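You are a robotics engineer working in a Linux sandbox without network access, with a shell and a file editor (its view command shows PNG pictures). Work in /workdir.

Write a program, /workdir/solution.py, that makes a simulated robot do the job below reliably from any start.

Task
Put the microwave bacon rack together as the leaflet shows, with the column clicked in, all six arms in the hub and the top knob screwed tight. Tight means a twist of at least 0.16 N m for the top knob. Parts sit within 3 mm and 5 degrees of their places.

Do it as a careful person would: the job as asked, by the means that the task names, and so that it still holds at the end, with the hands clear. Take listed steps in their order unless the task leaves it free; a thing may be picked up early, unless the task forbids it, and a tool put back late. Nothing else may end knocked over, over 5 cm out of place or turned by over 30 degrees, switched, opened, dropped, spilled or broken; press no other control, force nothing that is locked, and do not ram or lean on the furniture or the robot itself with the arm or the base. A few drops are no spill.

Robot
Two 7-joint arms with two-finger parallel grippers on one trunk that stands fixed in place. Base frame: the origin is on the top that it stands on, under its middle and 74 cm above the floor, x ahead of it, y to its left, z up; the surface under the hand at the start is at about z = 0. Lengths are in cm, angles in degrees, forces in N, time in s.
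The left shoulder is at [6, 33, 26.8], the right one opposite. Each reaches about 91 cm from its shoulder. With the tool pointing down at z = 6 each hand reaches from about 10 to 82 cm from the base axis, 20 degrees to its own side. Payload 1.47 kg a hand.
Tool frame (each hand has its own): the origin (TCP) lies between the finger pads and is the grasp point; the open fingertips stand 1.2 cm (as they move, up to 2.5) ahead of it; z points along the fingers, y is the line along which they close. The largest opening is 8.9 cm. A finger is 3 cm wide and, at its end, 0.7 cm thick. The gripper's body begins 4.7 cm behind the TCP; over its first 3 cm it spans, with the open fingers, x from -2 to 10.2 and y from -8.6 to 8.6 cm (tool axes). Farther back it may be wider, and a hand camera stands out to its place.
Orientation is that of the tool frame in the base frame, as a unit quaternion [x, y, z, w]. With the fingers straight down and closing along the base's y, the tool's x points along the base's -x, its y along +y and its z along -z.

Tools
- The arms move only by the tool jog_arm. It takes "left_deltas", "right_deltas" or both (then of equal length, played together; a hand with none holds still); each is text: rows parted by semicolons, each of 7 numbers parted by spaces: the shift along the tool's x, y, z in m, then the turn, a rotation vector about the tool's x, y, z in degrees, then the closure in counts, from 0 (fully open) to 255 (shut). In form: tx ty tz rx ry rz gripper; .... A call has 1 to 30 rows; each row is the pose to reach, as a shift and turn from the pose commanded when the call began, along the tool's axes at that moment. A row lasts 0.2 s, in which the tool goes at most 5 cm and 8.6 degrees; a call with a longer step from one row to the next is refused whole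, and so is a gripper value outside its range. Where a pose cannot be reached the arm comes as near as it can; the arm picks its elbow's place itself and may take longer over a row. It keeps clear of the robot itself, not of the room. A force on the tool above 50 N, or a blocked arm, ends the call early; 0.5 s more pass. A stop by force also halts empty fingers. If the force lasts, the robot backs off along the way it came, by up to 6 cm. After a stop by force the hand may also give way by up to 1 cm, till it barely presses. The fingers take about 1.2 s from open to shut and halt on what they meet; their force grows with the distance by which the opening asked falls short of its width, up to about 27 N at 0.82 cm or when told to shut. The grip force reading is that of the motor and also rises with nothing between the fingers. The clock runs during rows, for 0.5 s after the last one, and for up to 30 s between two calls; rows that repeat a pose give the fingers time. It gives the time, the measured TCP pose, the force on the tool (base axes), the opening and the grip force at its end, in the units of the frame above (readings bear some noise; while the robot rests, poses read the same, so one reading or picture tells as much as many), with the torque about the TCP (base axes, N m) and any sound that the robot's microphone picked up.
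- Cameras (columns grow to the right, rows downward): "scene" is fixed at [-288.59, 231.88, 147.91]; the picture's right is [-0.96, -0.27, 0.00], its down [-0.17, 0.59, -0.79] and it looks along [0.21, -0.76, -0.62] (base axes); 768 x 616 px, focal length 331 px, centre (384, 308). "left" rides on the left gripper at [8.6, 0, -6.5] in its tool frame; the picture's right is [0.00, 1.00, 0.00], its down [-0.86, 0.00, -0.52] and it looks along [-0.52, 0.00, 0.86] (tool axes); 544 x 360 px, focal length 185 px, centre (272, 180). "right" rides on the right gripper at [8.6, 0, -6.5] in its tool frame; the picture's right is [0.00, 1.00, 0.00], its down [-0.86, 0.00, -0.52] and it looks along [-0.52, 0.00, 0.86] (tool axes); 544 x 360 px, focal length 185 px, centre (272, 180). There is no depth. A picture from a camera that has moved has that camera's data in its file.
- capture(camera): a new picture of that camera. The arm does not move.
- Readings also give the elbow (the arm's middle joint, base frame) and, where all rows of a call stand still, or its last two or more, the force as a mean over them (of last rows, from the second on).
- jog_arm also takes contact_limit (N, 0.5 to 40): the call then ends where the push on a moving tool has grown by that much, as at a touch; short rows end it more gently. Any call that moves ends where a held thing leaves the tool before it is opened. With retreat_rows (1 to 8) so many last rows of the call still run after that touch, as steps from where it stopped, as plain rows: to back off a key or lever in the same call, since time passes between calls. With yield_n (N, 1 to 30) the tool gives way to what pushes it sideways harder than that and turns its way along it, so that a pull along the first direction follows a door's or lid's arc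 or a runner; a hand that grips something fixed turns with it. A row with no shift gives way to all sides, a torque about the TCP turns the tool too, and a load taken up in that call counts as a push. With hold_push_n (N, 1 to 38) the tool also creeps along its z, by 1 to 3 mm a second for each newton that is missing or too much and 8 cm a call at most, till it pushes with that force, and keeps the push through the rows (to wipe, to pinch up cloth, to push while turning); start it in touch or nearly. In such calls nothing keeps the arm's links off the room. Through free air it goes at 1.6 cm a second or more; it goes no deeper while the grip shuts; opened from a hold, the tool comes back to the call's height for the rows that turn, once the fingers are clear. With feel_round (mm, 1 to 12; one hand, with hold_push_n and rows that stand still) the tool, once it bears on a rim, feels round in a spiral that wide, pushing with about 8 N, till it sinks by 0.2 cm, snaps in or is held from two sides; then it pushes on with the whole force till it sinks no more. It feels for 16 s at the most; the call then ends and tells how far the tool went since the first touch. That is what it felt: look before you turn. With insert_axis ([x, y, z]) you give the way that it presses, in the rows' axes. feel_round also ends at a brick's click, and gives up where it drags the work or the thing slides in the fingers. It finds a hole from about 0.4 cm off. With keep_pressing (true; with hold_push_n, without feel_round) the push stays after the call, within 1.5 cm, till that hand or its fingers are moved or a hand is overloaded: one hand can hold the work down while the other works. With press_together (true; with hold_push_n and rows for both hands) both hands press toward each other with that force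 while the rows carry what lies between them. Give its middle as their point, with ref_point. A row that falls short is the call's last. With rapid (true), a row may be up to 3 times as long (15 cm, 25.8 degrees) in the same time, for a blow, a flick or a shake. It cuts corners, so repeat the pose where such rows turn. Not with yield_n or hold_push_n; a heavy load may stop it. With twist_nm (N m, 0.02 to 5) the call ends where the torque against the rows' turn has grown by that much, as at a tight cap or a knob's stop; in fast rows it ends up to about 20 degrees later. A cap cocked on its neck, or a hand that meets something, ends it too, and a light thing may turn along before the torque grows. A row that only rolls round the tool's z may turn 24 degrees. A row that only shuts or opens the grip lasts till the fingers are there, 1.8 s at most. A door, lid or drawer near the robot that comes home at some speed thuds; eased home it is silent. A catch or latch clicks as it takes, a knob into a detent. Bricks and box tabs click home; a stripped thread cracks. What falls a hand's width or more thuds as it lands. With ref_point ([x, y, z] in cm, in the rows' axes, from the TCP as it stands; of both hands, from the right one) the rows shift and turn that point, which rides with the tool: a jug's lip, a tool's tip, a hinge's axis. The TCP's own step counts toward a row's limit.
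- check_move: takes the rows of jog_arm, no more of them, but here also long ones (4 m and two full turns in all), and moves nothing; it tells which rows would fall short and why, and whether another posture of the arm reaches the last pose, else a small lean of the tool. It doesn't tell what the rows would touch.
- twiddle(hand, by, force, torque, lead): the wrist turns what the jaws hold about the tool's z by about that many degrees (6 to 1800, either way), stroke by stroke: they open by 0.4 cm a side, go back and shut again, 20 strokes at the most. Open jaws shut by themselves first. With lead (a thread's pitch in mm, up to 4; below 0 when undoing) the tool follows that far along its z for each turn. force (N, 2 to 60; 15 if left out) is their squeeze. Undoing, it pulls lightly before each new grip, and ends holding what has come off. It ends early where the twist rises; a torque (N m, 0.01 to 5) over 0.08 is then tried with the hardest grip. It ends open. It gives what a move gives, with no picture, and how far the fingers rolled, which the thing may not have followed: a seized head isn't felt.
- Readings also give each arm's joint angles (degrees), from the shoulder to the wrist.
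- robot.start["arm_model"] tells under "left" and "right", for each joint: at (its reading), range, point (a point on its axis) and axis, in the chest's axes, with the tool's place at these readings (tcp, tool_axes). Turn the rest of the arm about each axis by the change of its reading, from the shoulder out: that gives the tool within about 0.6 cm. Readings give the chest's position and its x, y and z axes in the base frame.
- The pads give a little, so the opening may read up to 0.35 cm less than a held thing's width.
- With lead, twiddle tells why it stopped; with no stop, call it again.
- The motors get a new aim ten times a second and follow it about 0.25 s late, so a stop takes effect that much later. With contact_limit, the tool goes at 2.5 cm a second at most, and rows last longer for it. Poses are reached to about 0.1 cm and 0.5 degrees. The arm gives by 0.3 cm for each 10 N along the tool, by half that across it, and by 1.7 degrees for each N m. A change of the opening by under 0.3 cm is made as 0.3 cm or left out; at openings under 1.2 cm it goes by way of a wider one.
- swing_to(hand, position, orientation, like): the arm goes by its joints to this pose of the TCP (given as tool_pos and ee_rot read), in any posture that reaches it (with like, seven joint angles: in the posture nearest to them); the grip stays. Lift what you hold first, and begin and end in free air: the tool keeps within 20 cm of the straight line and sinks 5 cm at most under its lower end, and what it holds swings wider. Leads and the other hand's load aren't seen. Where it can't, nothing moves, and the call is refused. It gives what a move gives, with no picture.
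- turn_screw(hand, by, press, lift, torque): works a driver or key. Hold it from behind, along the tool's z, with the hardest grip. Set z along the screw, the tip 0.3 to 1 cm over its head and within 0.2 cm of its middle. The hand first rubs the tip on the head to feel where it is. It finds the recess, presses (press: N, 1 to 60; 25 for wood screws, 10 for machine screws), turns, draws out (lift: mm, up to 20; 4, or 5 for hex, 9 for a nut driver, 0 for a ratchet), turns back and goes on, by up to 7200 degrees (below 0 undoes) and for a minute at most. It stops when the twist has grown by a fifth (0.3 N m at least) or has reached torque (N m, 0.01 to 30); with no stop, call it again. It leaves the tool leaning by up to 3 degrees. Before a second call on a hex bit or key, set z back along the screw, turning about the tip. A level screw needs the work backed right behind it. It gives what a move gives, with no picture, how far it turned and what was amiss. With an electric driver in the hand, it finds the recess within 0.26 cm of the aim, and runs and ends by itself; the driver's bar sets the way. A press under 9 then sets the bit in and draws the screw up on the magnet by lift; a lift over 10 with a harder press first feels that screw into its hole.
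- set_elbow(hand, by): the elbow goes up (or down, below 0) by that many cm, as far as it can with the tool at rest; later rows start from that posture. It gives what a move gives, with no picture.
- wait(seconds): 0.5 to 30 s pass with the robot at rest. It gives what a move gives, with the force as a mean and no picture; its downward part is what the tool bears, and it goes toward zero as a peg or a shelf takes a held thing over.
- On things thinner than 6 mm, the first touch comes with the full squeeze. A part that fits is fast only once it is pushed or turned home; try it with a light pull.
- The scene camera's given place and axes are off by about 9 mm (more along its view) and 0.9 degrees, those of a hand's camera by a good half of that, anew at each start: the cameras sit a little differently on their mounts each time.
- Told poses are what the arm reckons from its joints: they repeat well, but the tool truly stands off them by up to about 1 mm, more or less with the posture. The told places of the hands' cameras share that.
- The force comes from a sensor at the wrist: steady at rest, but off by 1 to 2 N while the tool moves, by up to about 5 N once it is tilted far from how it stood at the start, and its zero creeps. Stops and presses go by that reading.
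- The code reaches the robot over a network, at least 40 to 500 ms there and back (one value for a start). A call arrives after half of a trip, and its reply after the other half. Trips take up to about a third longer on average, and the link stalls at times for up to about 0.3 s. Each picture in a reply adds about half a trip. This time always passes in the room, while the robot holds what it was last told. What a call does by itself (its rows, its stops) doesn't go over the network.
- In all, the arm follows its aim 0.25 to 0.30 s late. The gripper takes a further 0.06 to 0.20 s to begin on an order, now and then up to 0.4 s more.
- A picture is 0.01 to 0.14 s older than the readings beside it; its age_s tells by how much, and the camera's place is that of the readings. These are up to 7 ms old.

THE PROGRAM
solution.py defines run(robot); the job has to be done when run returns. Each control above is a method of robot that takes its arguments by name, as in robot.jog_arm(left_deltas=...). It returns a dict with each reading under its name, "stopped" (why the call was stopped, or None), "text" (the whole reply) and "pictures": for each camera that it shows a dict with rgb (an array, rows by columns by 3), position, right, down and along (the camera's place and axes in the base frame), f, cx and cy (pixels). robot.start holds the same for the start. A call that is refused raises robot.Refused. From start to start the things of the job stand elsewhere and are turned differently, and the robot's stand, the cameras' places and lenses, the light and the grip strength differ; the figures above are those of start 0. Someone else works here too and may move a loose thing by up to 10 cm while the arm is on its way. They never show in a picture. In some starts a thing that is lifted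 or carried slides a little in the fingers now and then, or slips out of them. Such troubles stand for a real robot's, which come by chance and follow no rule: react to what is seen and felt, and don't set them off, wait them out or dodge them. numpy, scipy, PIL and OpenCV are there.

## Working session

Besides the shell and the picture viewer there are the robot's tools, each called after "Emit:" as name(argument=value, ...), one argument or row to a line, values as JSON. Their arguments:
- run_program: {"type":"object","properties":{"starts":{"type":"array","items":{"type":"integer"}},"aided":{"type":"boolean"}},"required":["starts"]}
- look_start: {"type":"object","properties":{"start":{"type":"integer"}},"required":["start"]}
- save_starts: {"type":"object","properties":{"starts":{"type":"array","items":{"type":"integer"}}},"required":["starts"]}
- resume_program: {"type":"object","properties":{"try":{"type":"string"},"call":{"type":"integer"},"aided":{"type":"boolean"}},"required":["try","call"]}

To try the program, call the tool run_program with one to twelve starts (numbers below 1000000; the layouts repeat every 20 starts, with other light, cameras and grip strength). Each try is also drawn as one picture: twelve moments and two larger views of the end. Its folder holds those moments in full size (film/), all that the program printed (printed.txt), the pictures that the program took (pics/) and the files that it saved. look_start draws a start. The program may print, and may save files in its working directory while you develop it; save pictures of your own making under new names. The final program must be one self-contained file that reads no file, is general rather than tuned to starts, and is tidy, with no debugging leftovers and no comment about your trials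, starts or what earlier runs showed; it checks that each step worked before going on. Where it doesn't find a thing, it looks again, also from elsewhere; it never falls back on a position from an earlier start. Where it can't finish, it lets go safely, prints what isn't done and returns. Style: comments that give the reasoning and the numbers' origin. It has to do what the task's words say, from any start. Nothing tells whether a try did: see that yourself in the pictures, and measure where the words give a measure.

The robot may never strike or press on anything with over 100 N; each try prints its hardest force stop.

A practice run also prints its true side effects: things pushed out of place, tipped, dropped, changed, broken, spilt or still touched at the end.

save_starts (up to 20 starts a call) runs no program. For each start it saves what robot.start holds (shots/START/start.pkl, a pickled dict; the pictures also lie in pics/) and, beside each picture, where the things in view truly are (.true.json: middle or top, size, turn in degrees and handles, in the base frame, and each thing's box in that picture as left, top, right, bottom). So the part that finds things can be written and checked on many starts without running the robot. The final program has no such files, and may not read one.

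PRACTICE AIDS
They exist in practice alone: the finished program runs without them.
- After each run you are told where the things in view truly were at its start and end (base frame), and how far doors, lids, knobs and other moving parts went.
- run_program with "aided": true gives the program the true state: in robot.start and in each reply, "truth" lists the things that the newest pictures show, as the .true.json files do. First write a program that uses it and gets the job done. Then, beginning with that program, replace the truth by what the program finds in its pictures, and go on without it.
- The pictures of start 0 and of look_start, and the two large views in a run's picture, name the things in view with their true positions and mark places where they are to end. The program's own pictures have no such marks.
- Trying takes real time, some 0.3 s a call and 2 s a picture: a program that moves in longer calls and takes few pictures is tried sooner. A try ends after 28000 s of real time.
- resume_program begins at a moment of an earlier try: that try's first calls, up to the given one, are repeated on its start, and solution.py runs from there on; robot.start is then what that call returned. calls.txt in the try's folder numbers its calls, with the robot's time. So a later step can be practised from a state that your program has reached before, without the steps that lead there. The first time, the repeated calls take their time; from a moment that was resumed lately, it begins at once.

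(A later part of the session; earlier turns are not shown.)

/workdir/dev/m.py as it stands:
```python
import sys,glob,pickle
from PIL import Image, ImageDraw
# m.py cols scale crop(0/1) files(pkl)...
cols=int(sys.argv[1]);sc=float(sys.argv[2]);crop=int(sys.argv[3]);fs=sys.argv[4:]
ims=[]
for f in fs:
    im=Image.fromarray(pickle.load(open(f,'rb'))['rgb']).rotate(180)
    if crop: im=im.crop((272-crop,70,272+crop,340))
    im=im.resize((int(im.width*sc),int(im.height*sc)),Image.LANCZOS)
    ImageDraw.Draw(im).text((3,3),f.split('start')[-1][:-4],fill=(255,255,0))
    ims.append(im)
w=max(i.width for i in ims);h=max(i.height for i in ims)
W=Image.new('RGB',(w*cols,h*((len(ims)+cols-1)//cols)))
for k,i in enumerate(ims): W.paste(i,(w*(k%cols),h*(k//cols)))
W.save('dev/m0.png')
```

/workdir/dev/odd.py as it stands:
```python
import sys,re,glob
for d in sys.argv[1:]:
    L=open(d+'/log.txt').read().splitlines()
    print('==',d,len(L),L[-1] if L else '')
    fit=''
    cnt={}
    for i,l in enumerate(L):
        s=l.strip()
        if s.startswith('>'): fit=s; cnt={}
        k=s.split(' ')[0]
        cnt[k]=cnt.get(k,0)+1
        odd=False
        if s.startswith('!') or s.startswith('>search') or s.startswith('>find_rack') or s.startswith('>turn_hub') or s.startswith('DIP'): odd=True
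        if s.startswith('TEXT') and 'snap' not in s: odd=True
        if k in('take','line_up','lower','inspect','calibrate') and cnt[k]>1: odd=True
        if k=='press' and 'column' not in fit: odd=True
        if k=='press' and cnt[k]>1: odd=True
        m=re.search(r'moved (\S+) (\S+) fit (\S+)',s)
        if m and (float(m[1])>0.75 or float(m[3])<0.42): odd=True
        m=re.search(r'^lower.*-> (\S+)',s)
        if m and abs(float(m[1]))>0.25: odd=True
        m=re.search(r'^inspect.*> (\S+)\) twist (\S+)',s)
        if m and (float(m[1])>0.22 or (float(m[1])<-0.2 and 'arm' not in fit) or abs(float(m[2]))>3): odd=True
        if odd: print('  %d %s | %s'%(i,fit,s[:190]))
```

```bash
cd /workdir; python dev/odd.py runs/025_start* | grep -v DIP | grep -v 'press (6' | cut -c1-170; grep -h calibrate runs/025_start*/log.txt; python dev/m.py 3 1.0 200 runs/025_start42/00[3-8]*.pkl
```

```text
== runs/025_start37 251 >withdraw ()
== runs/025_start39 250 >withdraw ()
== runs/025_start40 249 >withdraw ()
== runs/025_start41 260 >withdraw ()
  202 >turn_hub (<28.65 21.77 14.26 y157.8 t3.0>) | >turn_hub (<28.65 21.77 14.26 y157.8 t3.0>)
== runs/025_start42 126  lower (<41.06 38.99 16.24 y176.4 t0.4>)  -> -0.03 <41.06 39.06 16.21 y176.7 t0.1> F[0.1 0.3 1. ] T-0.01 w1.40 STOP
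  26 >fit (grate) | measure <36.45 19.92 0.00 y-0.6 t0.0> moved 0.10 0.0 fit 0.26
  27 >find_rack_again () | >find_rack_again ()
  28 >search (dish) | >search (dish)
  64 >fit (column) | lower (<36.53 19.81 16.67 y162.8 t0.3>)  -> 1.85 <36.64 19.76 18.52 y162.9 t0.3> F[0.2 0.4 6. ] T-0.03 w1.40
  71 >fit (column) | line_up (column 0)  -> <36.55 19.83 16.66 y162.8 t0.4> <36.55 19.85 19.16 y162.5 t0.5> F[ 0.   0.1 -0.5] T-0.01 w1.40
  73 >fit (column) | lower (<36.55 19.83 16.66 y162.8 t0.4>)  -> 1.85 <36.65 19.83 18.51 y162.4 t0.4> F[-0.6  0.7  6. ] T-0.03 w1.40
  74 >fit (column) | TEXT the left tool went since the first touch: [0.26, 0.07, -0.1]
  75 >fit (column) | press (8 5) {'feel_round': 3} -> None <36.89 19.89 18.42 y162.1 t0.8> F[-1.8  0.6  7.6] T-0.02 w1.40
  78 >fit (column) | lower (<36.55 19.83 16.66 y162.8 t0.4>)  -> 1.78 <36.86 19.96 18.44 y162.4 t0.5> F[0.3 0.  5.9] T-0.03 w1.40
  85 >fit (column) | line_up (column 0)  -> <36.56 19.82 16.58 y162.8 t0.6> <36.57 19.77 19.02 y163.0 t0.9> F[ 0.   0.3 -0.5] T0.00 w1.40
  87 >fit (column) | lower (<36.56 19.82 16.58 y162.8 t0.6>)  -> 1.84 <36.60 19.75 18.42 y162.9 t0.6> F[-0.5  0.3  6.1] T-0.03 w1.40
  88 >fit (column) | TEXT the left tool went since the first touch: [0.27, 0.02, -0.03]
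  89 >fit (column) | press (8 5) {'feel_round': 3} -> None <36.85 19.75 18.41 y161.9 t0.8> F[-1.7 -0.4  7.6] T0.00 w1.40
  92 >fit (column) | lower (<36.56 19.82 16.58 y162.8 t0.6>)  -> 1.82 <36.77 19.86 18.40 y162.8 t0.2> F[-0.4 -1.5  5.7] T-0.02 w1.40
  99 >fit (column) | line_up (column 0)  -> <36.57 19.82 16.57 y162.8 t0.5> <36.54 19.87 19.13 y162.6 t0.6> F[-0.1 -0.1 -0.2] T-0.01 w1.40
  101 >fit (column) | lower (<36.57 19.82 16.57 y162.8 t0.5>)  -> 1.83 <36.65 19.80 18.40 y162.8 t0.4> F[-0.3  0.4  6.3] T-0.04 w1.40
  102 >fit (column) | TEXT the left tool went since the first touch: [0.25, -0.01, -0.01]
  103 >fit (column) | press (8 5) {'feel_round': 3} -> None <36.90 19.80 18.41 y162.1 t0.5> F[-1.1  0.4  8. ] T-0.01 w1.40
  108 >fit (column) | lower (<36.57 19.82 16.57 y162.8 t0.5>)  -> 1.84 <36.74 19.86 18.41 y162.9 t0.1> F[ 0.5 -1.   5.7] T-0.03 w1.40
  115 >fit (column) | line_up (column 0)  -> <36.58 19.83 16.69 y162.8 t0.5> <36.61 19.82 19.16 y162.6 t0.6> F[ 0.1  0.  -0.2] T-0.01 w1.40
  117 >fit (column) | lower (<36.58 19.83 16.69 y162.8 t0.5>)  -> 1.86 <36.63 19.83 18.55 y162.6 t0.3> F[-0.6 -0.5  6. ] T-0.02 w1.40
  118 >fit (column) | TEXT the left tool went since the first touch: [0.23, 0.06, -0.1]
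  119 >fit (column) | press (8 5) {'feel_round': 3} -> None <36.85 19.87 18.42 y162.2 t0.4> F[-1.9  0.6  8.6] T-0.02 w1.40
  122 >fit (column) | lower (<36.58 19.83 16.69 y162.8 t0.5>)  -> 1.76 <36.81 19.87 18.45 y162.6 t0.2> F[ 0.4 -0.2  6.1] T-0.03 w1.40
  123 >fit (column) | !fit Trouble('the column does not go home')
== runs/025_start43 326 >withdraw ()
  21  | calibrate (() <23.50 16.50 0.00 y0.0 t0.0>)  -> (<-0.47 -0.31 -1.42 y0.5 t0.5> <23.39 16.42 0.00 y35.3 t0.0> 0.49)
  112 >fit (arm 0) | lower (<26.25 18.49 18.84 y34.8 t1.2>)  -> 1.36 <26.33 18.61 20.20 y34.7 t1.3> F[ 0.5 -0.2  5.7] T0.00 w1.00
  119 >fit (arm 0) | line_up (arm 0)  -> <26.25 18.47 18.84 y35.6 t1.2> <26.20 18.50 22.09 y35.7 t1.5> F[-0.2 -0.1  0.3] T0.00 w1.00
  122 >fit (arm 0) | lower (<26.25 18.47 18.84 y35.6 t1.2>)  -> -0.29 <26.49 18.68 18.55 y35.7 t1.4> F[1.5 1.2 3.3] T-0.01 w1.00
  128 >fit (arm 3) | measure <26.31 -19.59 0.45 y-82.0 t0.0> moved 1.05 1.4 fit 0.99
  182 >fit (arm 4) | lower (<23.75 13.06 18.82 y-85.0 t2.1>)  -> 1.33 <23.84 13.02 20.15 y-85.0 t2.5> F[-0.8 -0.4  6.2] T0.02 w1.00
  189 >fit (arm 4) | line_up (arm 4)  -> <23.78 13.10 18.84 y-84.7 t2.6> <23.81 13.05 22.17 y-84.7 t2.4> F[ 0.1 -0.2  0.3] T0.00 w1.00
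  191 >fit (arm 4) | lower (<23.78 13.10 18.84 y-84.7 t2.6>)  -> -0.33 <23.79 12.90 18.51 y-84.7 t2.7> F[ 0.1 -0.8  2. ] T0.00 w1.00
  214 >fit (arm 2) | lower (<20.26 17.94 18.75 y154.8 t1.8>)  -> 2.72 <20.26 17.85 21.47 y154.8 t2.0> F[-0.9  0.1  5.5] T0.00 w1.00
  221 >fit (arm 2) | line_up (arm 2)  -> <20.28 17.93 18.75 y154.7 t1.8> <20.26 18.02 22.13 y154.2 t2.0> F[-0.1  0.   0.4] T0.00 w1.00
  227 >fit (arm 2) | lower (<20.28 17.93 18.75 y154.7 t1.8>)  -> 1.19 <20.08 18.09 19.94 y154.3 t2.6> F[-0.5  0.5  5.5] T0.01 w1.00
  228 >fit (arm 2) | TEXT the left tool went since the first touch: [-0.17, -0.02, -1.62]
  229 >fit (arm 2) | TEXT stopped in row 5 (left hand): it sank and bears again, or is held from two sides; the commanded pose is now the measured one
  230 >fit (arm 2) | press (8 5) {'feel_round': 3} -> None <19.93 18.07 18.31 y154.5 t2.4> F[0.7 0.2 1.4] T0.01 w1.00 STOP
  231 >fit (arm 2) | lower (<20.28 17.93 18.75 y154.7 t1.8>)  -> -0.44 <19.93 18.06 18.31 y154.5 t2.4> F[0.4 0.4 1. ] T0.01 w1.00
  251 >fit (arm 5) | lower (<26.59 15.05 18.83 y-24.2 t1.4>)  -> 1.35 <26.65 15.00 20.18 y-24.4 t1.6> F[-1.  -0.4  6.1] T0.01 w1.00
  258 >fit (arm 5) | line_up (arm 5)  -> <26.57 15.09 18.83 y-24.2 t1.4> <26.56 15.08 22.14 y-24.4 t1.4> F[0.  0.1 0.1] T0.00 w1.00
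  260 >fit (arm 5) | lower (<26.57 15.09 18.83 y-24.2 t1.4>)  -> 1.33 <26.66 14.99 20.16 y-24.2 t1.3> F[0.4 0.1 6. ] T-0.01 w1.00
  261 >fit (arm 5) | TEXT the left tool went since the first touch: [0.05, -0.01, -1.62]
  262 >fit (arm 5) | TEXT stopped in row 5 (left hand): it sank and bears again, or is held from two sides; the commanded pose is now the measured one
  263 >fit (arm 5) | press (8 5) {'feel_round': 3} -> None <26.70 15.01 18.56 y-24.4 t0.6> F[0.1 0.  2.1] T0.00 w1.00 STOP
  264 >fit (arm 5) | lower (<26.57 15.09 18.83 y-24.2 t1.4>)  -> -0.28 <26.71 15.00 18.55 y-24.4 t0.6> F[0.1 0.1 2.8] T0.00 w1.00
  309 >fit (knob) | inspect (knob 0)  -> (<23.53 16.15 20.64 y35.2 t0.0> 0.24) twist -0.2
== runs/025_start44 249 >withdraw ()
== runs/025_start45 256 >withdraw ()
== runs/025_start46 260 >withdraw ()
  202 >turn_hub (<31.82 23.76 14.26 y168.5 t3.0>) | >turn_hub (<31.82 23.76 14.26 y168.5 t3.0>)
== runs/025_start47 250 >withdraw ()
== runs/025_start48 252 >withdraw ()
== runs/025_start49 297 >withdraw ()
  21  | calibrate (() <34.75 13.00 0.00 y0.0 t0.0>)  -> (<-0.37 0.56 -0.06 y0.2 t0.6> <34.16 13.80 0.00 y0.7 t0.0> 0.70)
  38 >fit (grate) | measure <31.74 12.74 0.00 y0.7 t0.0> moved 2.64 0.0 fit 0.30
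  39 >find_rack_again () | >find_rack_again ()
  40 >search (dish) | >search (dish)
  50 >search (dish) | measure <34.58 13.14 0.00 y2.1 t0.0> moved 0.76 0.0 fit 0.30
  51 >find_rack_again () | >find_rack_again ()
  52 >search (dish) | >search (dish)
  89 >fit (column) | press (24 8)  -> None <34.46 13.54 16.93 y145.2 t0.5> F[-1.6  2.3 22.4] T0.21 w1.45
  90 >fit (column) | press (30 8)  -> None <34.62 13.42 16.61 y145.3 t0.7> F[-1.   2.6 27.8] T0.21 w1.45
  92 >fit (column) | press (36 8)  -> None <34.35 13.66 16.52 y145.3 t0.2> F[-7.9  8.3 33.9] T0.18 w1.45
  227 >fit (arm 5) | lower (<35.67 10.59 18.76 y-65.8 t0.9>)  -> 1.58 <35.78 10.49 20.34 y-65.4 t1.0> F[ 0.4 -0.6  6.3] T0.00 w0.99
  234 >fit (arm 5) | line_up (arm 5)  -> <35.72 10.57 18.76 y-65.1 t0.7> <35.72 10.59 22.08 y-65.3 t0.6> F[ 0.2 -0.1  0. ] T-0.02 w0.99
  235 >fit (arm 5) | lower (<35.72 10.57 18.76 y-65.1 t0.7>)  -> 0.05 <35.69 10.57 18.81 y-65.3 t0.5> F[-0.2  0.4  1.1] T0.00 w0.99 STOP
calibrate (() <22.00 12.75 0.00 y0.0 t0.0>)  -> (<-0.25 -0.54 1.83 y0.1 t0.3> <22.76 13.60 0.00 y17.5 t0.0> 0.70) 
calibrate (() <22.25 17.75 0.00 y0.0 t0.0>)  -> (<-0.33 0.18 0.40 y0.8 t0.6> <22.37 18.04 0.00 y-40.9 t0.0> 0.78) 
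calibrate (() <33.00 23.25 0.00 y0.0 t0.0>)  -> (<-0.08 -0.01 0.45 y-0.1 t0.3> <32.89 23.41 0.00 y-37.9 t0.0> 0.71) 
calibrate (() <33.75 20.25 0.00 y0.0 t0.0>)  -> (<0.14 0.43 0.26 y0.3 t0.2> <33.13 19.90 0.00 y39.1 t0.0> 0.70) 
calibrate (() <37.25 20.50 0.00 y0.0 t0.0>)  -> (<0.14 0.37 0.81 y0.2 t0.6> <36.53 19.86 0.00 y-0.6 t0.0> 0.76) 
calibrate (() <31.25 19.75 0.00 y0.0 t0.0>)  -> (<-0.41 -0.46 -1.42 y0.2 t0.7> <31.40 20.09 0.00 y-22.0 t0.0> 0.07) 
calibrate (() <23.50 16.50 0.00 y0.0 t0.0>)  -> (<-0.47 -0.31 -1.42 y0.5 t0.5> <23.39 16.42 0.00 y35.3 t0.0> 0.49) 
calibrate (() <27.25 24.50 0.00 y0.0 t0.0>)  -> (<-0.34 0.43 0.81 y-0.2 t0.4> <26.51 24.61 0.00 y-16.2 t0.0> 0.54) 
calibrate (() <23.75 25.25 0.00 y0.0 t0.0>)  -> (<0.09 -0.42 0.17 y0.0 t0.4> <23.92 24.82 0.00 y-16.0 t0.0> 0.73) 
calibrate (() <37.00 23.00 0.00 y0.0 t0.0>)  -> (<-0.17 0.38 -0.44 y0.0 t0.5> <36.60 22.84 0.00 y-9.5 t0.0> 0.66) 
calibrate (() <35.75 23.00 0.00 y0.0 t0.0>)  -> (<-0.02 0.01 -0.23 y-0.1 t0.3> <36.13 22.81 0.00 y4.6 t0.0> 0.72) 
calibrate (() <30.00 22.75 0.00 y0.0 t0.0>)  -> (<-0.07 0.32 0.38 y-0.4 t0.6> <29.98 22.74 0.00 y-30.3 t0.0> 0.73) 
calibrate (() <29.00 18.50 0.00 y0.0 t0.0>)  -> (<-0.39 0.53 -0.10 y0.1 t0.6> <28.15 19.21 0.00 y-0.6 t0.0> 0.05) 
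calibrate (() <34.75 13.00 0.00 y0.0 t0.0>)  -> (<-0.37 0.56 -0.06 y0.2 t0.6> <34.16 13.80 0.00 y0.7 t0.0> 0.70) 
```

View /workdir/dev/m0.png

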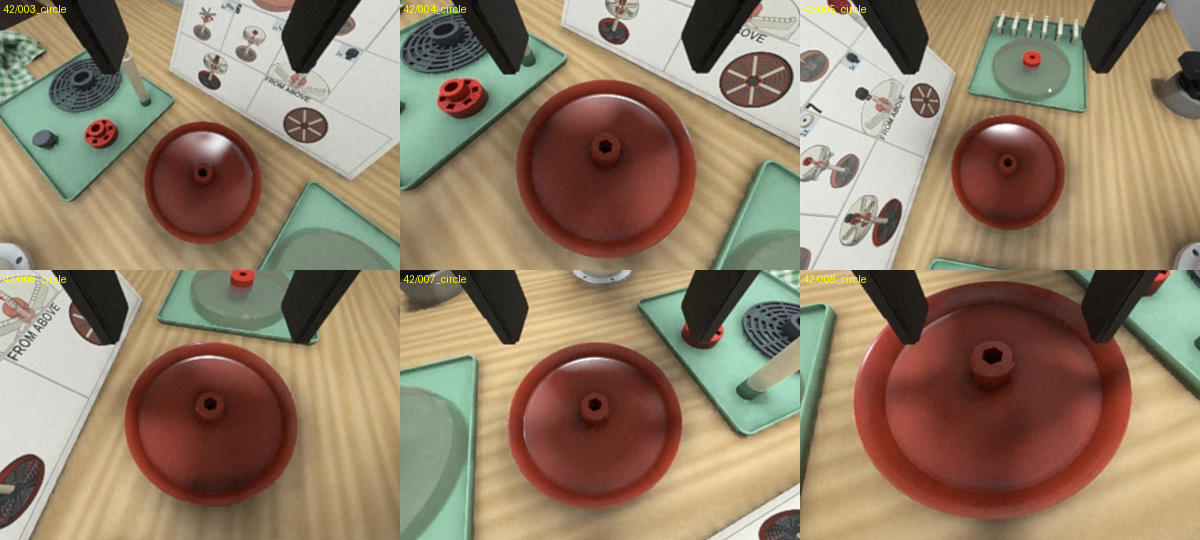

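```bash
cd /workdir; ls; ls dev; wc -l dev/f_*.py; cat dev/mk.sh; cat dev/f_head.py
```

```text
dev
pics
runs
shots
solution.py
start0
ba.py
base.py
cal.pkl
dv.py
e1.py
e10.py
e11.py
e12.py
e2.py
e3.py
e4.py
e5.py
e6.py
e7.py
e8.py
e9.py
f_arm.py
f_head.py
f_job.py
f_log.py
f_vision.py
final.py
geo.py
kin.py
lay.py
lay2.py
m.py
m0.png
m1.png
m2.png
m3.png
mk.sh
mont.py
o.png
o2.png
o_arm.png
o_column.png
o_grate.png
o_hub.png
o_knob.png
o_shield.png
odd.py
ov.py
p_log.py
p_motion.py
p_parts.py
p_vision.py
q1.py
q10.py
q11.py
q12.py
q13.py
q14.py
q15.py
q16.py
q2.py
q3.py
q4.py
q5.py
q6.py
q7.py
q8.py
q9.py
r1.py
r10.py
r11.py
r12.py
r13.py
r14.py
r15.py
r2.py
r3.py
r4.py
r5.py
r6.py
r7.py
r8.py
r9.py
st1.py
sub.py
t1.py
top.py
vis.py
  161 dev/f_arm.py
  274 dev/f_head.py
  451 dev/f_job.py
   58 dev/f_log.py
  266 dev/f_vision.py
 1210 total
cd /workdir; cat dev/f_head.py dev/f_vision.py dev/f_arm.py dev/f_job.py > dev/final.py
if [ "$1" = final ]; then cp dev/final.py solution.py; else cat dev/final.py dev/f_log.py > solution.py; fi
python -c "exec(open('/workdir/solution.py').read())" && wc -l solution.py
"""Puts the microwave bacon rack together with the left hand and its camera.

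The leaflet's order is: grate, column (clicked in), hub, six arms, shield, top knob (screwed tight).
Each part is found by its colour and then measured by fitting its outline to the picture's edges.
Just before a part goes in, one picture shows both it and its seat; that takes out the arm's own
error (1 to 2 mm between postures) and any slide in the fingers.

Lengths are in cm, angles in degrees, forces in N. A frame is a 4 x 4 matrix.
"""
import math
from contextlib import suppress
from dataclasses import dataclass
from functools import partial

import cv2
import numpy as np
from scipy.spatial.transform import Rotation


class Trouble(Exception):
    """A step did not work; the text says what was seen or felt."""


class Lost(Trouble):
    """A part is not where it was meant to be, so it has to be looked for."""


# ---------------------------------------------------------------- frames

UP = np.array([0.0, 0.0, 1.0])
inverse = np.linalg.inv


def turn(vector):
    """Rotation matrix of a rotation vector."""
    return cv2.Rodrigues(np.radians(np.asarray(vector, float)))[0]


def turn_vector(matrix):
    return Rotation.from_matrix(matrix).as_rotvec(degrees=True)


def pose(place=(0, 0, 0), rotation=np.eye(3)):
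    frame = np.eye(4)
    frame[:3, :3], frame[:3, 3] = rotation, place
    return frame


def upright(yaw=0.0, place=(0, 0, 0)):
    return pose(place, turn(UP * yaw))


def nudge(change, pivot=(0, 0, 0)):
    """A shift (first three numbers) and a turn about the pivot (last three)."""
    return pose(np.add(pivot, change[:3]), turn(change[3:])) @ inverse(pose(pivot))


def shifted(frame, by):
    return pose(frame[:3, 3] + by, frame[:3, :3])


def at_height(frame, z):
    return shifted(frame, UP * (z - frame[2, 3]))


def turned(frame, yaws):
    return [frame @ upright(yaw) for yaw in yaws]


def apply(frame, points):
    return np.asarray(points) @ frame[:3, :3].T + frame[:3, 3]


def apart(one, other):
    """Level distance between two frames."""
    return np.linalg.norm((one - other)[:2, 3])


def yaw_of(frame):
    return math.degrees(math.atan2(frame[1, 0] - frame[0, 1], frame[0, 0] + frame[1, 1]))


def wrap(angle, period=360.0):
    return (angle + period / 2) % period - period / 2


def hand_down(place, heading, pitch=0.0):
    """Fingers down, leaning forward by the pitch; the camera, behind them, looks along the heading."""
    return pose(place, turn(UP * heading) @ turn([0, -pitch, 0]) @ np.diag([-1.0, 1.0, -1.0]))


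def heading_of(tool):
    return math.degrees(math.atan2(-tool[0, 1], tool[1, 1]))


def grid(*ranges):
    return np.stack(np.meshgrid(*ranges, indexing="ij"), -1)


def about(span, step):
    count = round(span / step)
    return np.arange(-count, count + 1) * step


# ---------------------------------------------------------------- outlines

def polygon(radius, corners, start=0.0):
    angles = np.radians(start + np.arange(corners) * 360 / corners)
    return radius * np.c_[np.cos(angles), np.sin(angles)]


def rectangle(x0, x1, y0, y1):
    return np.array([[x0, y0], [x1, y0], [x1, y1], [x0, y1]], float)


def hexagon(across_flats):
    """One flat faces along x."""
    return polygon(across_flats / math.sqrt(3), 6, 30)


def around(outline, count):
    return [outline @ turn(UP * 360 * k / count)[:2, :2].T for k in range(count)]


class Shape:
    """Upright prisms (outline, bottom, top) and level marks (outline, height), as points on their edges.

    An outline is a convex polygon, counterclockwise, or the radius of a circle about the axis.
    """

    def __init__(self, prisms, marks=(), spacing=0.15):
        self.spacing = spacing
        self.points, self.tangents, self.rounds, self.solids, self.corners = [], [], [], [], []
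        for outline, bottom, top in prisms:
            self.add_loop(outline, bottom)
            self.add_loop(outline, top)
            heights = bottom + self.steps(top - bottom) * (top - bottom)
            if np.ndim(outline):
                self.points += [[*corner, z] for corner in outline for z in heights]
                self.tangents += [UP] * (len(outline) * len(heights))
            else:
                self.rounds += [(outline, z) for z in heights]
                outline = polygon(outline, 32)
            self.corners.append([[*corner, z] for corner in outline for z in (bottom, top)])
            sides = (np.roll(outline, -1, 0) - outline)[:, ::-1] * [1, -1]
            sides /= np.linalg.norm(sides, axis=1)[:, None]
            self.solids.append((np.r_[np.c_[sides, np.zeros(len(sides))], [UP, -UP]],
                                np.r_[(sides * outline).sum(1), top, -bottom]))
        for outline, z in marks:
            self.add_loop(outline, z)
        self.rounds = np.reshape(self.rounds, (-1, 2))

    def steps(self, length):
        count = max(1, round(length / self.spacing))
        return (np.arange(count) + 1) / (count + 1)

    def add_loop(self, outline, z):
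        if np.ndim(outline):
            for start, end in zip(outline, np.roll(outline, -1, 0)):
                length = np.linalg.norm(end - start)
                for part in self.steps(length):
                    self.points.append([*(start + (end - start) * part), z])
                    self.tangents.append([*(end - start) / length, 0])
        else:
            for x, y in polygon(1, min(120, round(2 * math.pi * outline / self.spacing))):
                self.points.append([outline * x, outline * y, z])
                self.tangents.append([-y, x, 0])

    def hides(self, points, eye, margin):
        """Which points have a prism, grown by the margin, between them and the eye."""
        hidden = np.zeros(len(points), bool)
        for normals, offsets in self.solids:
            slope = (eye - points) @ normals.T + 1e-9
            crossing = (offsets + margin - points @ normals.T) / slope
            hidden |= np.where(slope < 0, crossing, 0).max(1) < np.where(slope > 0, crossing, 1).min(1)
        return hidden

    def edges(self, eye):
        """Points and tangents of all edges, with the two lines at which a round wall turns from the eye."""
        radius, z = np.r_[self.rounds, self.rounds].T
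        aside = np.arccos(np.minimum(radius / np.linalg.norm(eye[:2]), 1)) * np.repeat([1, -1], len(self.rounds))
        angles = math.atan2(eye[1], eye[0]) + aside
        return (np.r_[self.points, np.c_[radius * np.cos(angles), radius * np.sin(angles), z]],
                np.r_[self.tangents, np.tile(UP, (len(z), 1))])


class Group:
    """Shapes that move as one, each with its frame in the group."""

    def __init__(self, members):
        self.members = [(shape, frame, inverse(frame)) for shape, frame in members]

    def hides(self, points, eye, margin):
        return np.any([shape.hides(apply(back, points), apply(back, eye), margin)
                       for shape, _, back in self.members], 0)

    def edges(self, eye):
        points, tangents = [], []
        for shape, frame, back in self.members:
            own_points, own_tangents = shape.edges(apply(back, eye))
            points.append(apply(frame, own_points))
            tangents.append(own_tangents @ frame[:3, :3].T)
        return np.vstack(points), np.vstack(tangents)


# ---------------------------------------------------------------- the kit

TRAY = 0.45    # height of a tray's floor
PINCH = 1.9    # the pads hold a part this far ahead of the TCP; their tips reach 0.65 farther


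@dataclass(frozen=True, eq=False)
class Part:
    """A part's frame lies in the middle of its foot. The sizes are the kit's, measured with the hand camera."""
    name: str
    shape: Shape
    colour: str
    bands: tuple             # (height over the table, radii between which it shows, radii between which it doesn't)
    period: float            # it looks the same after this turn; 0 for a round part
    rest: float = TRAY       # height of its foot as it waits
    half_length: float = 0   # for a long part the radii count from a line this far to each side
    pinch: tuple = ()        # where the pads take it
    width: float = 0         # the opening read with the part in the fingers
    opening: float = 0       # as wide as its neighbours allow
    seat: tuple = (0, 0, 0)  # its place in the rack
    lead: float = 0          # this far over the seat it first meets the rack
    meets: tuple = ()        # the parts whose outlines show where the seat is


RIM = Shape([], [(9.435, 2.87)])
SOCKET = Shape([], [(hexagon(1.4), 3.07)], 0.1)
DISH = Part("dish", Group([(RIM, pose()), (SOCKET, pose())]), "red", ((2.6, 8.2, 9.2, 10.5, 12),), 60, rest=0)
GRATE = Part(
    "grate",
    Shape([(2.37, 0.65, 2.38)],
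          [(1.65, 2.38)] + [(3.3 + 1.1 * ring + side, 0.65) for ring in range(5) for side in (-0.21, 0.21)]
          + [(spoke, 0.65) for spoke in around(rectangle(2.4, 7.5, -0.2, 0.2), 12)], 0.25),
    "grey", ((1.1, 1.5, 7.9, 8.5, 10),), 30,
    pinch=(0, 0, 1.5), width=4.6, opening=6.5, seat=(0, 0, 0.8), lead=2.3, meets=("dish",))
COLUMN = Part(
    "column",
    Shape([(1.1, 2.4, 13.27), (hexagon(1.42), 13.27, 15.05), (0.61, 15.05, 18.6), (0.38, 18.6, 19.83)]),
    "cream", tuple((z, 0, 0.6, 2, 3) for z in range(4, 20, 3)), 60,
    pinch=(0, 0, 13.95), width=1.4, opening=3.2, seat=(0, 0, 0.88), lead=2.2, meets=("dish",))
HUB = Part(
    "hub",
    Shape([(2.79, 0.1, 1.95), (1.4, 1.95, 3.48)],
          [(0.83, 3.48)] + [(pocket, 1.95) for pocket in around(rectangle(1.56, 2.4, -0.51, 0.51), 6)]),
    "red", ((2.0, 0, 2.8, 3.8, 5.5),), 60,
    pinch=(0, 0, 2.85), width=2.75, opening=4.5, seat=(0, 0, 14.05), lead=6.8, meets=("dish", "column"))
ARM = Part(
    "arm",
    Shape([(rectangle(-3.25, 3.26, -0.5, 0.5), 1.65, 3.0),    # bar
           (rectangle(2.7, 3.26, -0.5, 0.5), 3.0, 3.33),      # lip
           (rectangle(-3.29, -2.5, -0.5, 0.5), 0.12, 2.97)]),  # peg
    "cream", ((3.1, 0, 0.5, 1.3, 2.3),), 360, half_length=2.8,
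    pinch=(-1.4, 0, 2.5), width=1.0, opening=2.4, seat=(4.88, 0, 14.43), lead=3.0, meets=("hub", "arm"))
SHIELD = Part(
    "shield", Shape([(2.03, 3.1, 4.2)], [(0.62, 4.2)]),  # its red boss; the dome is clear
    "red", ((4.2, 0, 2.0, 3, 4.5),), 0,
    pinch=(0, 0, 3.55), width=4.0, opening=6.0, seat=(0, 0, 15.5), lead=3.4, meets=("dish", "column", "hub", "arm"))
KNOB = Part(
    "knob", Shape([(1.52, 1.4, 2.8), (0.78, 0, 1.4)]),
    "grey", ((2.6, 0, 1.5, 2.6, 4),), 0,
    pinch=(0, 0, 1.65), width=3.15, opening=5.0, seat=(0, 0, 20.4), lead=0.35, meets=("shield",))

# What crosses an arm's middle line: the thin lines at its five ribs and over its peg, and its ends' edges.
ARM_LINES = np.array([(-1.19 + 0.8 * rib, 0, 3) for rib in range(5)] + [(-3.23, 0, 1.6)])
ARM_ENDS = np.array([(-3.22, 0, 0.12), (-3.22, 0, 3), (2.76, 0, 3), (2.7, 0, 3.33), (3.27, 0, 3.33)])
DROOP = nudge([0.03, 0, -0.02, 0, 3, 0], (-2.9, 0, 0.8))  # the play of its peg lets a seated arm hang by 3 degrees
THREAD = 0.7   # the knob sinks this far from the thread's tip to the shield ...
LEAD = 0.125   # ... by this much in each turn
```

```bash
cd /workdir; cat dev/f_vision.py
```

```text
# ---------------------------------------------------------------- seeing

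MOUNT = pose([8.6, 0, -6.5], turn([0, -31.2, 0]) @ turn([0, 0, 90]))  # the hand camera, as the robot's data give it
TINTS = {"wood": (0.21, 0.37), "tray": (-0.19, 0.22), "cream": (0.08, 0.19), "grey": (0, 0.04), "dome": (-0.04, 0.22)}
CELL = 0.25
TABLE = grid(np.arange(4, 62, CELL), np.arange(-48, 76, CELL))  # what the left hand can reach


def colours(rgb):
    """For each colour, how surely (0 to 1) each pixel has it.

    A tint is log red/green and log green/blue, which shadows leave alone. The table's wood and
    the trays' green show the camera's cast. Red lies far from all the others.
    """
    red, green, blue = np.moveaxis(np.log(rgb + 5), 2, 0)
    tint = np.dstack([red - green, green - blue])
    casts = [(tint - TINTS[name])[np.linalg.norm(tint - TINTS[name], axis=2) < 0.14] for name in ("wood", "tray")]
    tint -= np.mean([np.median(cast, 0) for cast in casts if len(cast) > 3000] or [0], 0)
    reds = np.clip((tint[..., 0] - 0.35) / 0.25, 0, 1)
    nearness = np.array([(((tint - known) ** 2).sum(2) + 1e-3) ** -3 for known in TINTS.values()], np.float32)
    return dict(zip(TINTS, nearness / nearness.sum(0) * (1 - reds)), red=reds)


def fingers(width):
    """Boxes round the fingers and their links; the tips draw back as the hand opens."""
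    tip = np.interp(width, [2.6, 4.7, 6.8, 8.9], [2.57, 2.37, 1.97, 1.27])
    return Shape([(rectangle(-1.5, 1.5, *sorted([side * width / 2, side * (width / 2 + thick)])), tip - back, tip - front)
                  for side in (1, -1) for thick, back, front in ((0.9, 2, 0), (1.8, 4, 1), (6, 12, 3.5))], spacing=9)


def sample(image, pixels, kind=cv2.INTER_LINEAR):
    return cv2.remap(image, pixels.astype(np.float32), None, kind)


class View:
    """A picture of the hand camera, with the things known to stand in the way (shape, frame)."""

    def __init__(self, picture, tool, width, mount):
        self.tool, self.camera = tool, tool @ mount
        self.focal, self.centre = picture["f"], np.array([picture["cx"], picture["cy"]]) - 0.5
        self.rgb = cv2.GaussianBlur(np.asarray(picture["rgb"], np.float32), (0, 0), 0.6)
        across, down = (cv2.Sobel(self.rgb, -1, k, 1 - k, scale=1 / 8) for k in (1, 0))
        self.slopes = np.dstack([(across * across).sum(2), (across * down).sum(2), (down * down).sum(2)])
        self.colours = colours(self.rgb)
        self.blockers = [(fingers(width), tool)]
        self.clear = 1 - self.silhouette(*self.blockers[0])
        self.clear[-25:] = 0  # the gripper's body

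    def project(self, points, frame=np.eye(4)):
        seen = apply(inverse(self.camera) @ frame, points)
        return seen[..., :2] / np.maximum(seen[..., 2:], 0.1) * self.focal + self.centre

    def silhouette(self, shape, frame):
        mask = np.zeros(self.rgb.shape[:2], np.float32)
        for corners in shape.corners:
            hull = cv2.convexHull(np.round(16 * self.project(corners, frame)).astype(np.int32))
            cv2.fillConvexPoly(mask, hull, 1, shift=4)
        return mask

    def paint(self, part, frame):
        """Pixels of the part's colour within its outline, and all pixels there."""
        mask = self.silhouette(part.shape, frame) * self.clear
        colour = self.colours[part.colour] + (part.colour != "red") * self.colours["dome"]  # as a tray tints it
        return np.array([(mask * colour).sum(), mask.sum()])

    def shows(self, part, frame, fit):
        """A part that is there has 0.35 or more as its fit times its share of colour; an empty place, under 0.18."""
        coloured, area = self.paint(part, frame)
        return fit * coloured > 0.23 * area

    def edges(self, shape, frame):
        """The shape's edge points that are in sight, their pixels and the edges' normals there."""
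        eye = apply(inverse(frame), self.camera[:3, 3])
        points, tangents = shape.edges(eye)
        pixels = self.project(points, frame)
        seen = (np.abs(pixels - self.centre) < self.centre - 4).all(1) & ~shape.hides(points, eye, -0.02)
        for blocker, place in self.blockers:
            back = inverse(place) @ frame
            seen &= ~blocker.hides(apply(back, points), apply(back, eye), 0.08)
        along = self.project(points + 0.01 * tangents, frame) - pixels
        along /= np.linalg.norm(along, axis=1)[:, None] + 1e-12
        return points[seen], pixels[seen], along[seen] @ [[0, -1], [1, 0]]

    def match(self, shape, frame, reach):
        """For each edge point, the picture's edge within reach (pixels) and a weight for its contrast."""
        points, pixels, normals = self.edges(shape, frame)
        if not len(points):
            return points, pixels, normals, np.zeros(0)
        image = self.rgb if reach <= 2 else 100 * np.dstack([self.colours["red"]] * 3)  # far off, only red is telling
        offsets = np.arange(-reach - 1, reach + 1.1, 0.5)
        line = pixels[:, None] + normals[:, None] * offsets[:, None]
        beside = normals[:, None] @ [[0, 0.8], [-0.8, 0]]
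        profile = sum(sample(image, line + k * beside, cv2.INTER_CUBIC) for k in (-1, 0, 1)) / 3
        slope = np.linalg.norm(profile[:, 2:] - profile[:, :-2], axis=2)
        before, here, after, offsets = slope[:, :-2], slope[:, 1:-1], slope[:, 2:], offsets[2:-2]
        merit = ((here > before) & (here >= after)) * np.sqrt(here) * np.exp(-0.5 * (offsets / reach) ** 2)
        best = np.arange(len(points)), merit.argmax(1)
        bend = np.minimum(before - 2 * here + after, -1e-6)  # a parabola through three samples gives the peak
        found = offsets[best[1]] + 0.25 * np.clip((before - after) / bend, -1, 1)[best]
        weight = (merit[best] > 0) * np.clip((here[best] - 2) / 10, 0, 1)  # grain makes about 2 grey levels a pixel
        return points, pixels + normals * found[:, None], normals, weight


def spot(views, part, count):
    """The places on the table that best show the part's colour, with none of it around: (frame, score to 1)."""
    offsets = grid(about(12.5, CELL), about(12.5, CELL))
    yaws = np.arange(0, 180, 7.5) if part.half_length else [0]
    scores = np.zeros((len(yaws), *TABLE.shape[:2]))
    for z, *radii in part.bands:
        seen = coloured = 0
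        for view in views:
            pixels = view.project(np.dstack([TABLE, np.full(TABLE.shape[:2], z)]))
            clear = sample(view.clear, pixels)
            seen, coloured = seen + clear, coloured + clear * sample(view.colours[part.colour], pixels)
        for score, yaw in zip(scores, yaws):
            along, beside = np.moveaxis(offsets @ turn(UP * yaw)[:2, :2], 2, 0)
            distance = np.hypot(np.maximum(np.abs(along) - part.half_length, 0), beside)
            for sign, near, far in ((1, *radii[:2]), (-1, *radii[2:])):
                band = ((distance >= near) & (distance <= far)).astype(np.float32)
                band /= band.sum()
                unseen = 0.1 * (sign < 0)  # what is out of sight speaks against the place
                share = (cv2.filter2D(coloured, -1, band) + unseen) / (cv2.filter2D(seen, -1, band) + 0.1)
                score += sign * share / len(part.bands)
    best, spots = scores.max(0), []
    for _ in range(count):
        row, column = np.unravel_index(best.argmax(), best.shape)
        yaw = yaws[scores[:, row, column].argmax()]
        spots.append((upright(yaw, [*TABLE[row, column], part.rest]), best[row, column]))
        best[np.linalg.norm(TABLE - TABLE[row, column], axis=2) < 3] = -1
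    return spots


def scan(views, shape, frames, shifts):
    """Of all frames with all shifts, the one whose outline lies on the most edges."""
    shifts = np.reshape(shifts, (-1, 3))
    scores = np.zeros((len(frames), len(shifts)))
    for score, frame in zip(scores, frames):
        count = 20
        for view in views:
            points, _, normals = view.edges(shape, frame)
            if len(points):
                every = 1 + len(points) * len(shifts) // 500000
                points, (x, y) = points[::every], normals[::every].T
                xx, xy, yy = np.moveaxis(sample(view.slopes, view.project(points + shifts[:, None], frame)), 2, 0)
                across = xx * x * x + 2 * xy * x * y + yy * y * y
                edge = np.sqrt(np.abs(across)) - np.sqrt(np.abs(xx + yy - across))
                score += (edge / (np.abs(edge) + 8)).sum(1)  # levels off, so that glare can't outvote an outline
                count += len(points)
        score /= count
    frame, shift = np.unravel_index(scores.argmax(), scores.shape)
    return frames[frame] @ pose(shifts[shift])


def adjust(sights, spread, start=None, reaches=(2, 1.5, 1.2, 1.2)):
    """Robust least squares: the values for which sights(values), each (view, shape, frame), fit the edges.

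    The spread tells how far from zero each value may plausibly be (0: it is fixed). Also gives,
    for each sight, its fit: the share of its outline that lies on a clear edge.
    """
    spread = np.array(spread, float)
    free = np.flatnonzero(spread)
    values = np.zeros(len(spread)) if start is None else np.array(start, float)
    for reach in reaches:
        matches = [view.match(shape, frame, reach) for view, shape, frame in sights(values)]
        weight = np.concatenate([match[3] for match in matches])

        def misses(trial):
            return np.concatenate([((view.project(points, frame) - pixels) * normals).sum(1) for
                                   (view, _, frame), (points, pixels, normals, _) in zip(sights(trial), matches)])
        miss = misses(values)
        slopes = np.array([misses(values + 0.01 * np.eye(len(values))[k]) - miss for k in free]).T / 0.01
        step = np.zeros(len(free))
        for _ in range(5):
            trust = weight / (1 + ((miss + slopes @ step) / (0.35 * reach)) ** 2)
            step = -np.linalg.solve(slopes.T * trust @ slopes + np.diag(spread[free] ** -2),
                                    slopes.T * trust @ miss + values[free] / spread[free] ** 2)
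        values[free] += step
    agree = np.split(weight * (np.abs(miss + slopes @ step) < 0.7), np.cumsum([len(match[0]) for match in matches])[:-1])
    return values, [points.sum() / max(len(points), 20) for points in agree]


def refine(views, shape, frame, spread, pivot=(0, 0, 0), start=None):
    change, fits = adjust(lambda values: [(view, shape, frame @ nudge(values, pivot)) for view in views], spread, start)
    return frame @ nudge(change, pivot), max(fits)


def measure(views, shape, guess, span, yaws=(0,)):
    """The frame and fit of a thing that stands within the span of the guess, turned by one of the yaws."""
    if span > 0.8:
        guess, span = scan(views, shape, [guess], grid(about(span, 0.15), about(span, 0.15), [0])), 0.3
    frame = scan(views, shape, turned(guess, yaws), grid(about(span, 0.1), about(span, 0.1), [0]))
    return refine(views, shape, frame, (0.3, 0.3, 0, 0, 0, 3 * (len(yaws) > 1)))


def all_yaws(part):
    """The turns to try for a part; an arm's direction is already known from its colour."""
    return about(8, 1) if part is ARM else about(part.period / 2, 1)


def facing(views, guess):
    """An arm seen from above is alike at both ends; the right way round its outline also takes in the peg."""
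    ways = [measure(views, ARM.shape, frame, 0.7, about(6, 3)) for frame in turned(guess, (0, 180))]
    return max(ways, key=lambda way: sum(view.paint(ARM, way[0]) @ [1, -0.5] for view in views))


def find(views, part, count=1):
    """The frames of up to so many such parts, the surest first."""
    found = []
    for frame, score in spot(views, part, count + 2):
        if score > 0.3:
            frame, fit = facing(views, frame) if part is ARM else measure(views, part.shape, frame, 0.8, all_yaws(part)[::3])
            found.append((score * fit, frame))
    frames = []
    for merit, frame in sorted(found, key=lambda entry: -entry[0]):
        if merit > 0.3 and all(apart(frame, other) > 3 for other in frames):
            frames.append(frame)
    return frames[:count]


def in_hand(view, part, grip):
    """The held part's frame in the tool's. From the grip it can slide down and turn between the pads."""
    base, slides = view.tool @ grip, np.arange(-0.3, 1.5, 0.02)
    if part is ARM:
        return inverse(view.tool) @ sagged_arm(view, base, slides)
    yaws = about(12, 1) if part in (GRATE, HUB) else [0]
    change = inverse(base) @ scan([view], part.shape, turned(base, yaws), grid([0], [0], -slides))
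    spread = 0.03, 0.05, 1, 0.3, 0.5, 5 * (len(yaws) > 1)
    frame, _ = refine([view], part.shape, base, spread, part.pinch, [0, 0, change[2, 3], 0, 0, yaw_of(change)])
    return inverse(view.tool) @ frame


def sagged_arm(view, base, slides):
    """The fingers hide an arm's sides, so its slide and tilt are read from what crosses its middle line."""
    tone = cv2.blur(np.log(view.rgb + 10), (7, 1))  # it is dark between the fingers: contrast counts, not brightness
    steps = np.array([(tone - np.roll(tone, rows, 0)).mean(2) for rows in (2, -2)])
    line = np.maximum(np.maximum(steps.min(0), -steps.max(0)), 0)  # darker or brighter than both its sides
    edge = np.linalg.norm(cv2.Sobel(tone, -1, 0, 1, ksize=1), axis=2) / 2
    line, edge = line / (line + 0.05), edge / (edge + 0.1)
    choices = []
    for tilt in np.arange(-4, 20, 0.25):
        frame = base @ nudge([0, 0, 0, 0, tilt, 0], ARM.pinch)
        down = -slides[:, None, None] * frame[2, :3]
        # In doubt it has not moved; if it has, its weight turns it about the peg's end, 2.3 cm from the pads.
        doubt = 0.8 * (np.abs(slides) + abs(tilt) / 10) + 2 * np.abs(slides - 2.3 * math.radians(tilt))
        score = (sample(line, view.project(ARM_LINES + down, frame)).sum(1)
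                 + 0.7 * sample(edge, view.project(ARM_ENDS + down, frame)).sum(1) - doubt)
        choices.append((score.max(), shifted(frame, -UP * slides[score.argmax()])))
    return max(choices, key=lambda choice: choice[0])[1]


def calibrate(views, dish):
    """The camera's true mount and the dish's frame, for which the dish fits all views; and the worst fit.

    The mount is off by some 5 mm and 0.5 degrees, and the rack's fits leave well under 1 mm.
    """
    def sights(shape):
        return lambda values: [(view, shape, view.camera @ inverse(view.camera @ nudge(values[:6]))
                                @ dish @ upright(values[8], [*values[6:8], 0])) for view in views]
    spread = np.array([0.5, 0.5, 0.5, 0.7, 0.7, 0.7, 1, 1, 0])
    values, _ = adjust(sights(RIM), spread, reaches=(14, 8, 4, 2))
    trials = [adjust(sights(SOCKET), np.eye(9)[8] * 100, [*values[:8], yaw]) for yaw in about(24, 12)]
    values, spread[8] = max(trials, key=lambda trial: sum(trial[1]))[0], 100
    values, fits = adjust(sights(DISH.shape), spread, values)
    return nudge(values[:6]), dish @ upright(values[8], [*values[6:8], 0]), min(fits)
```

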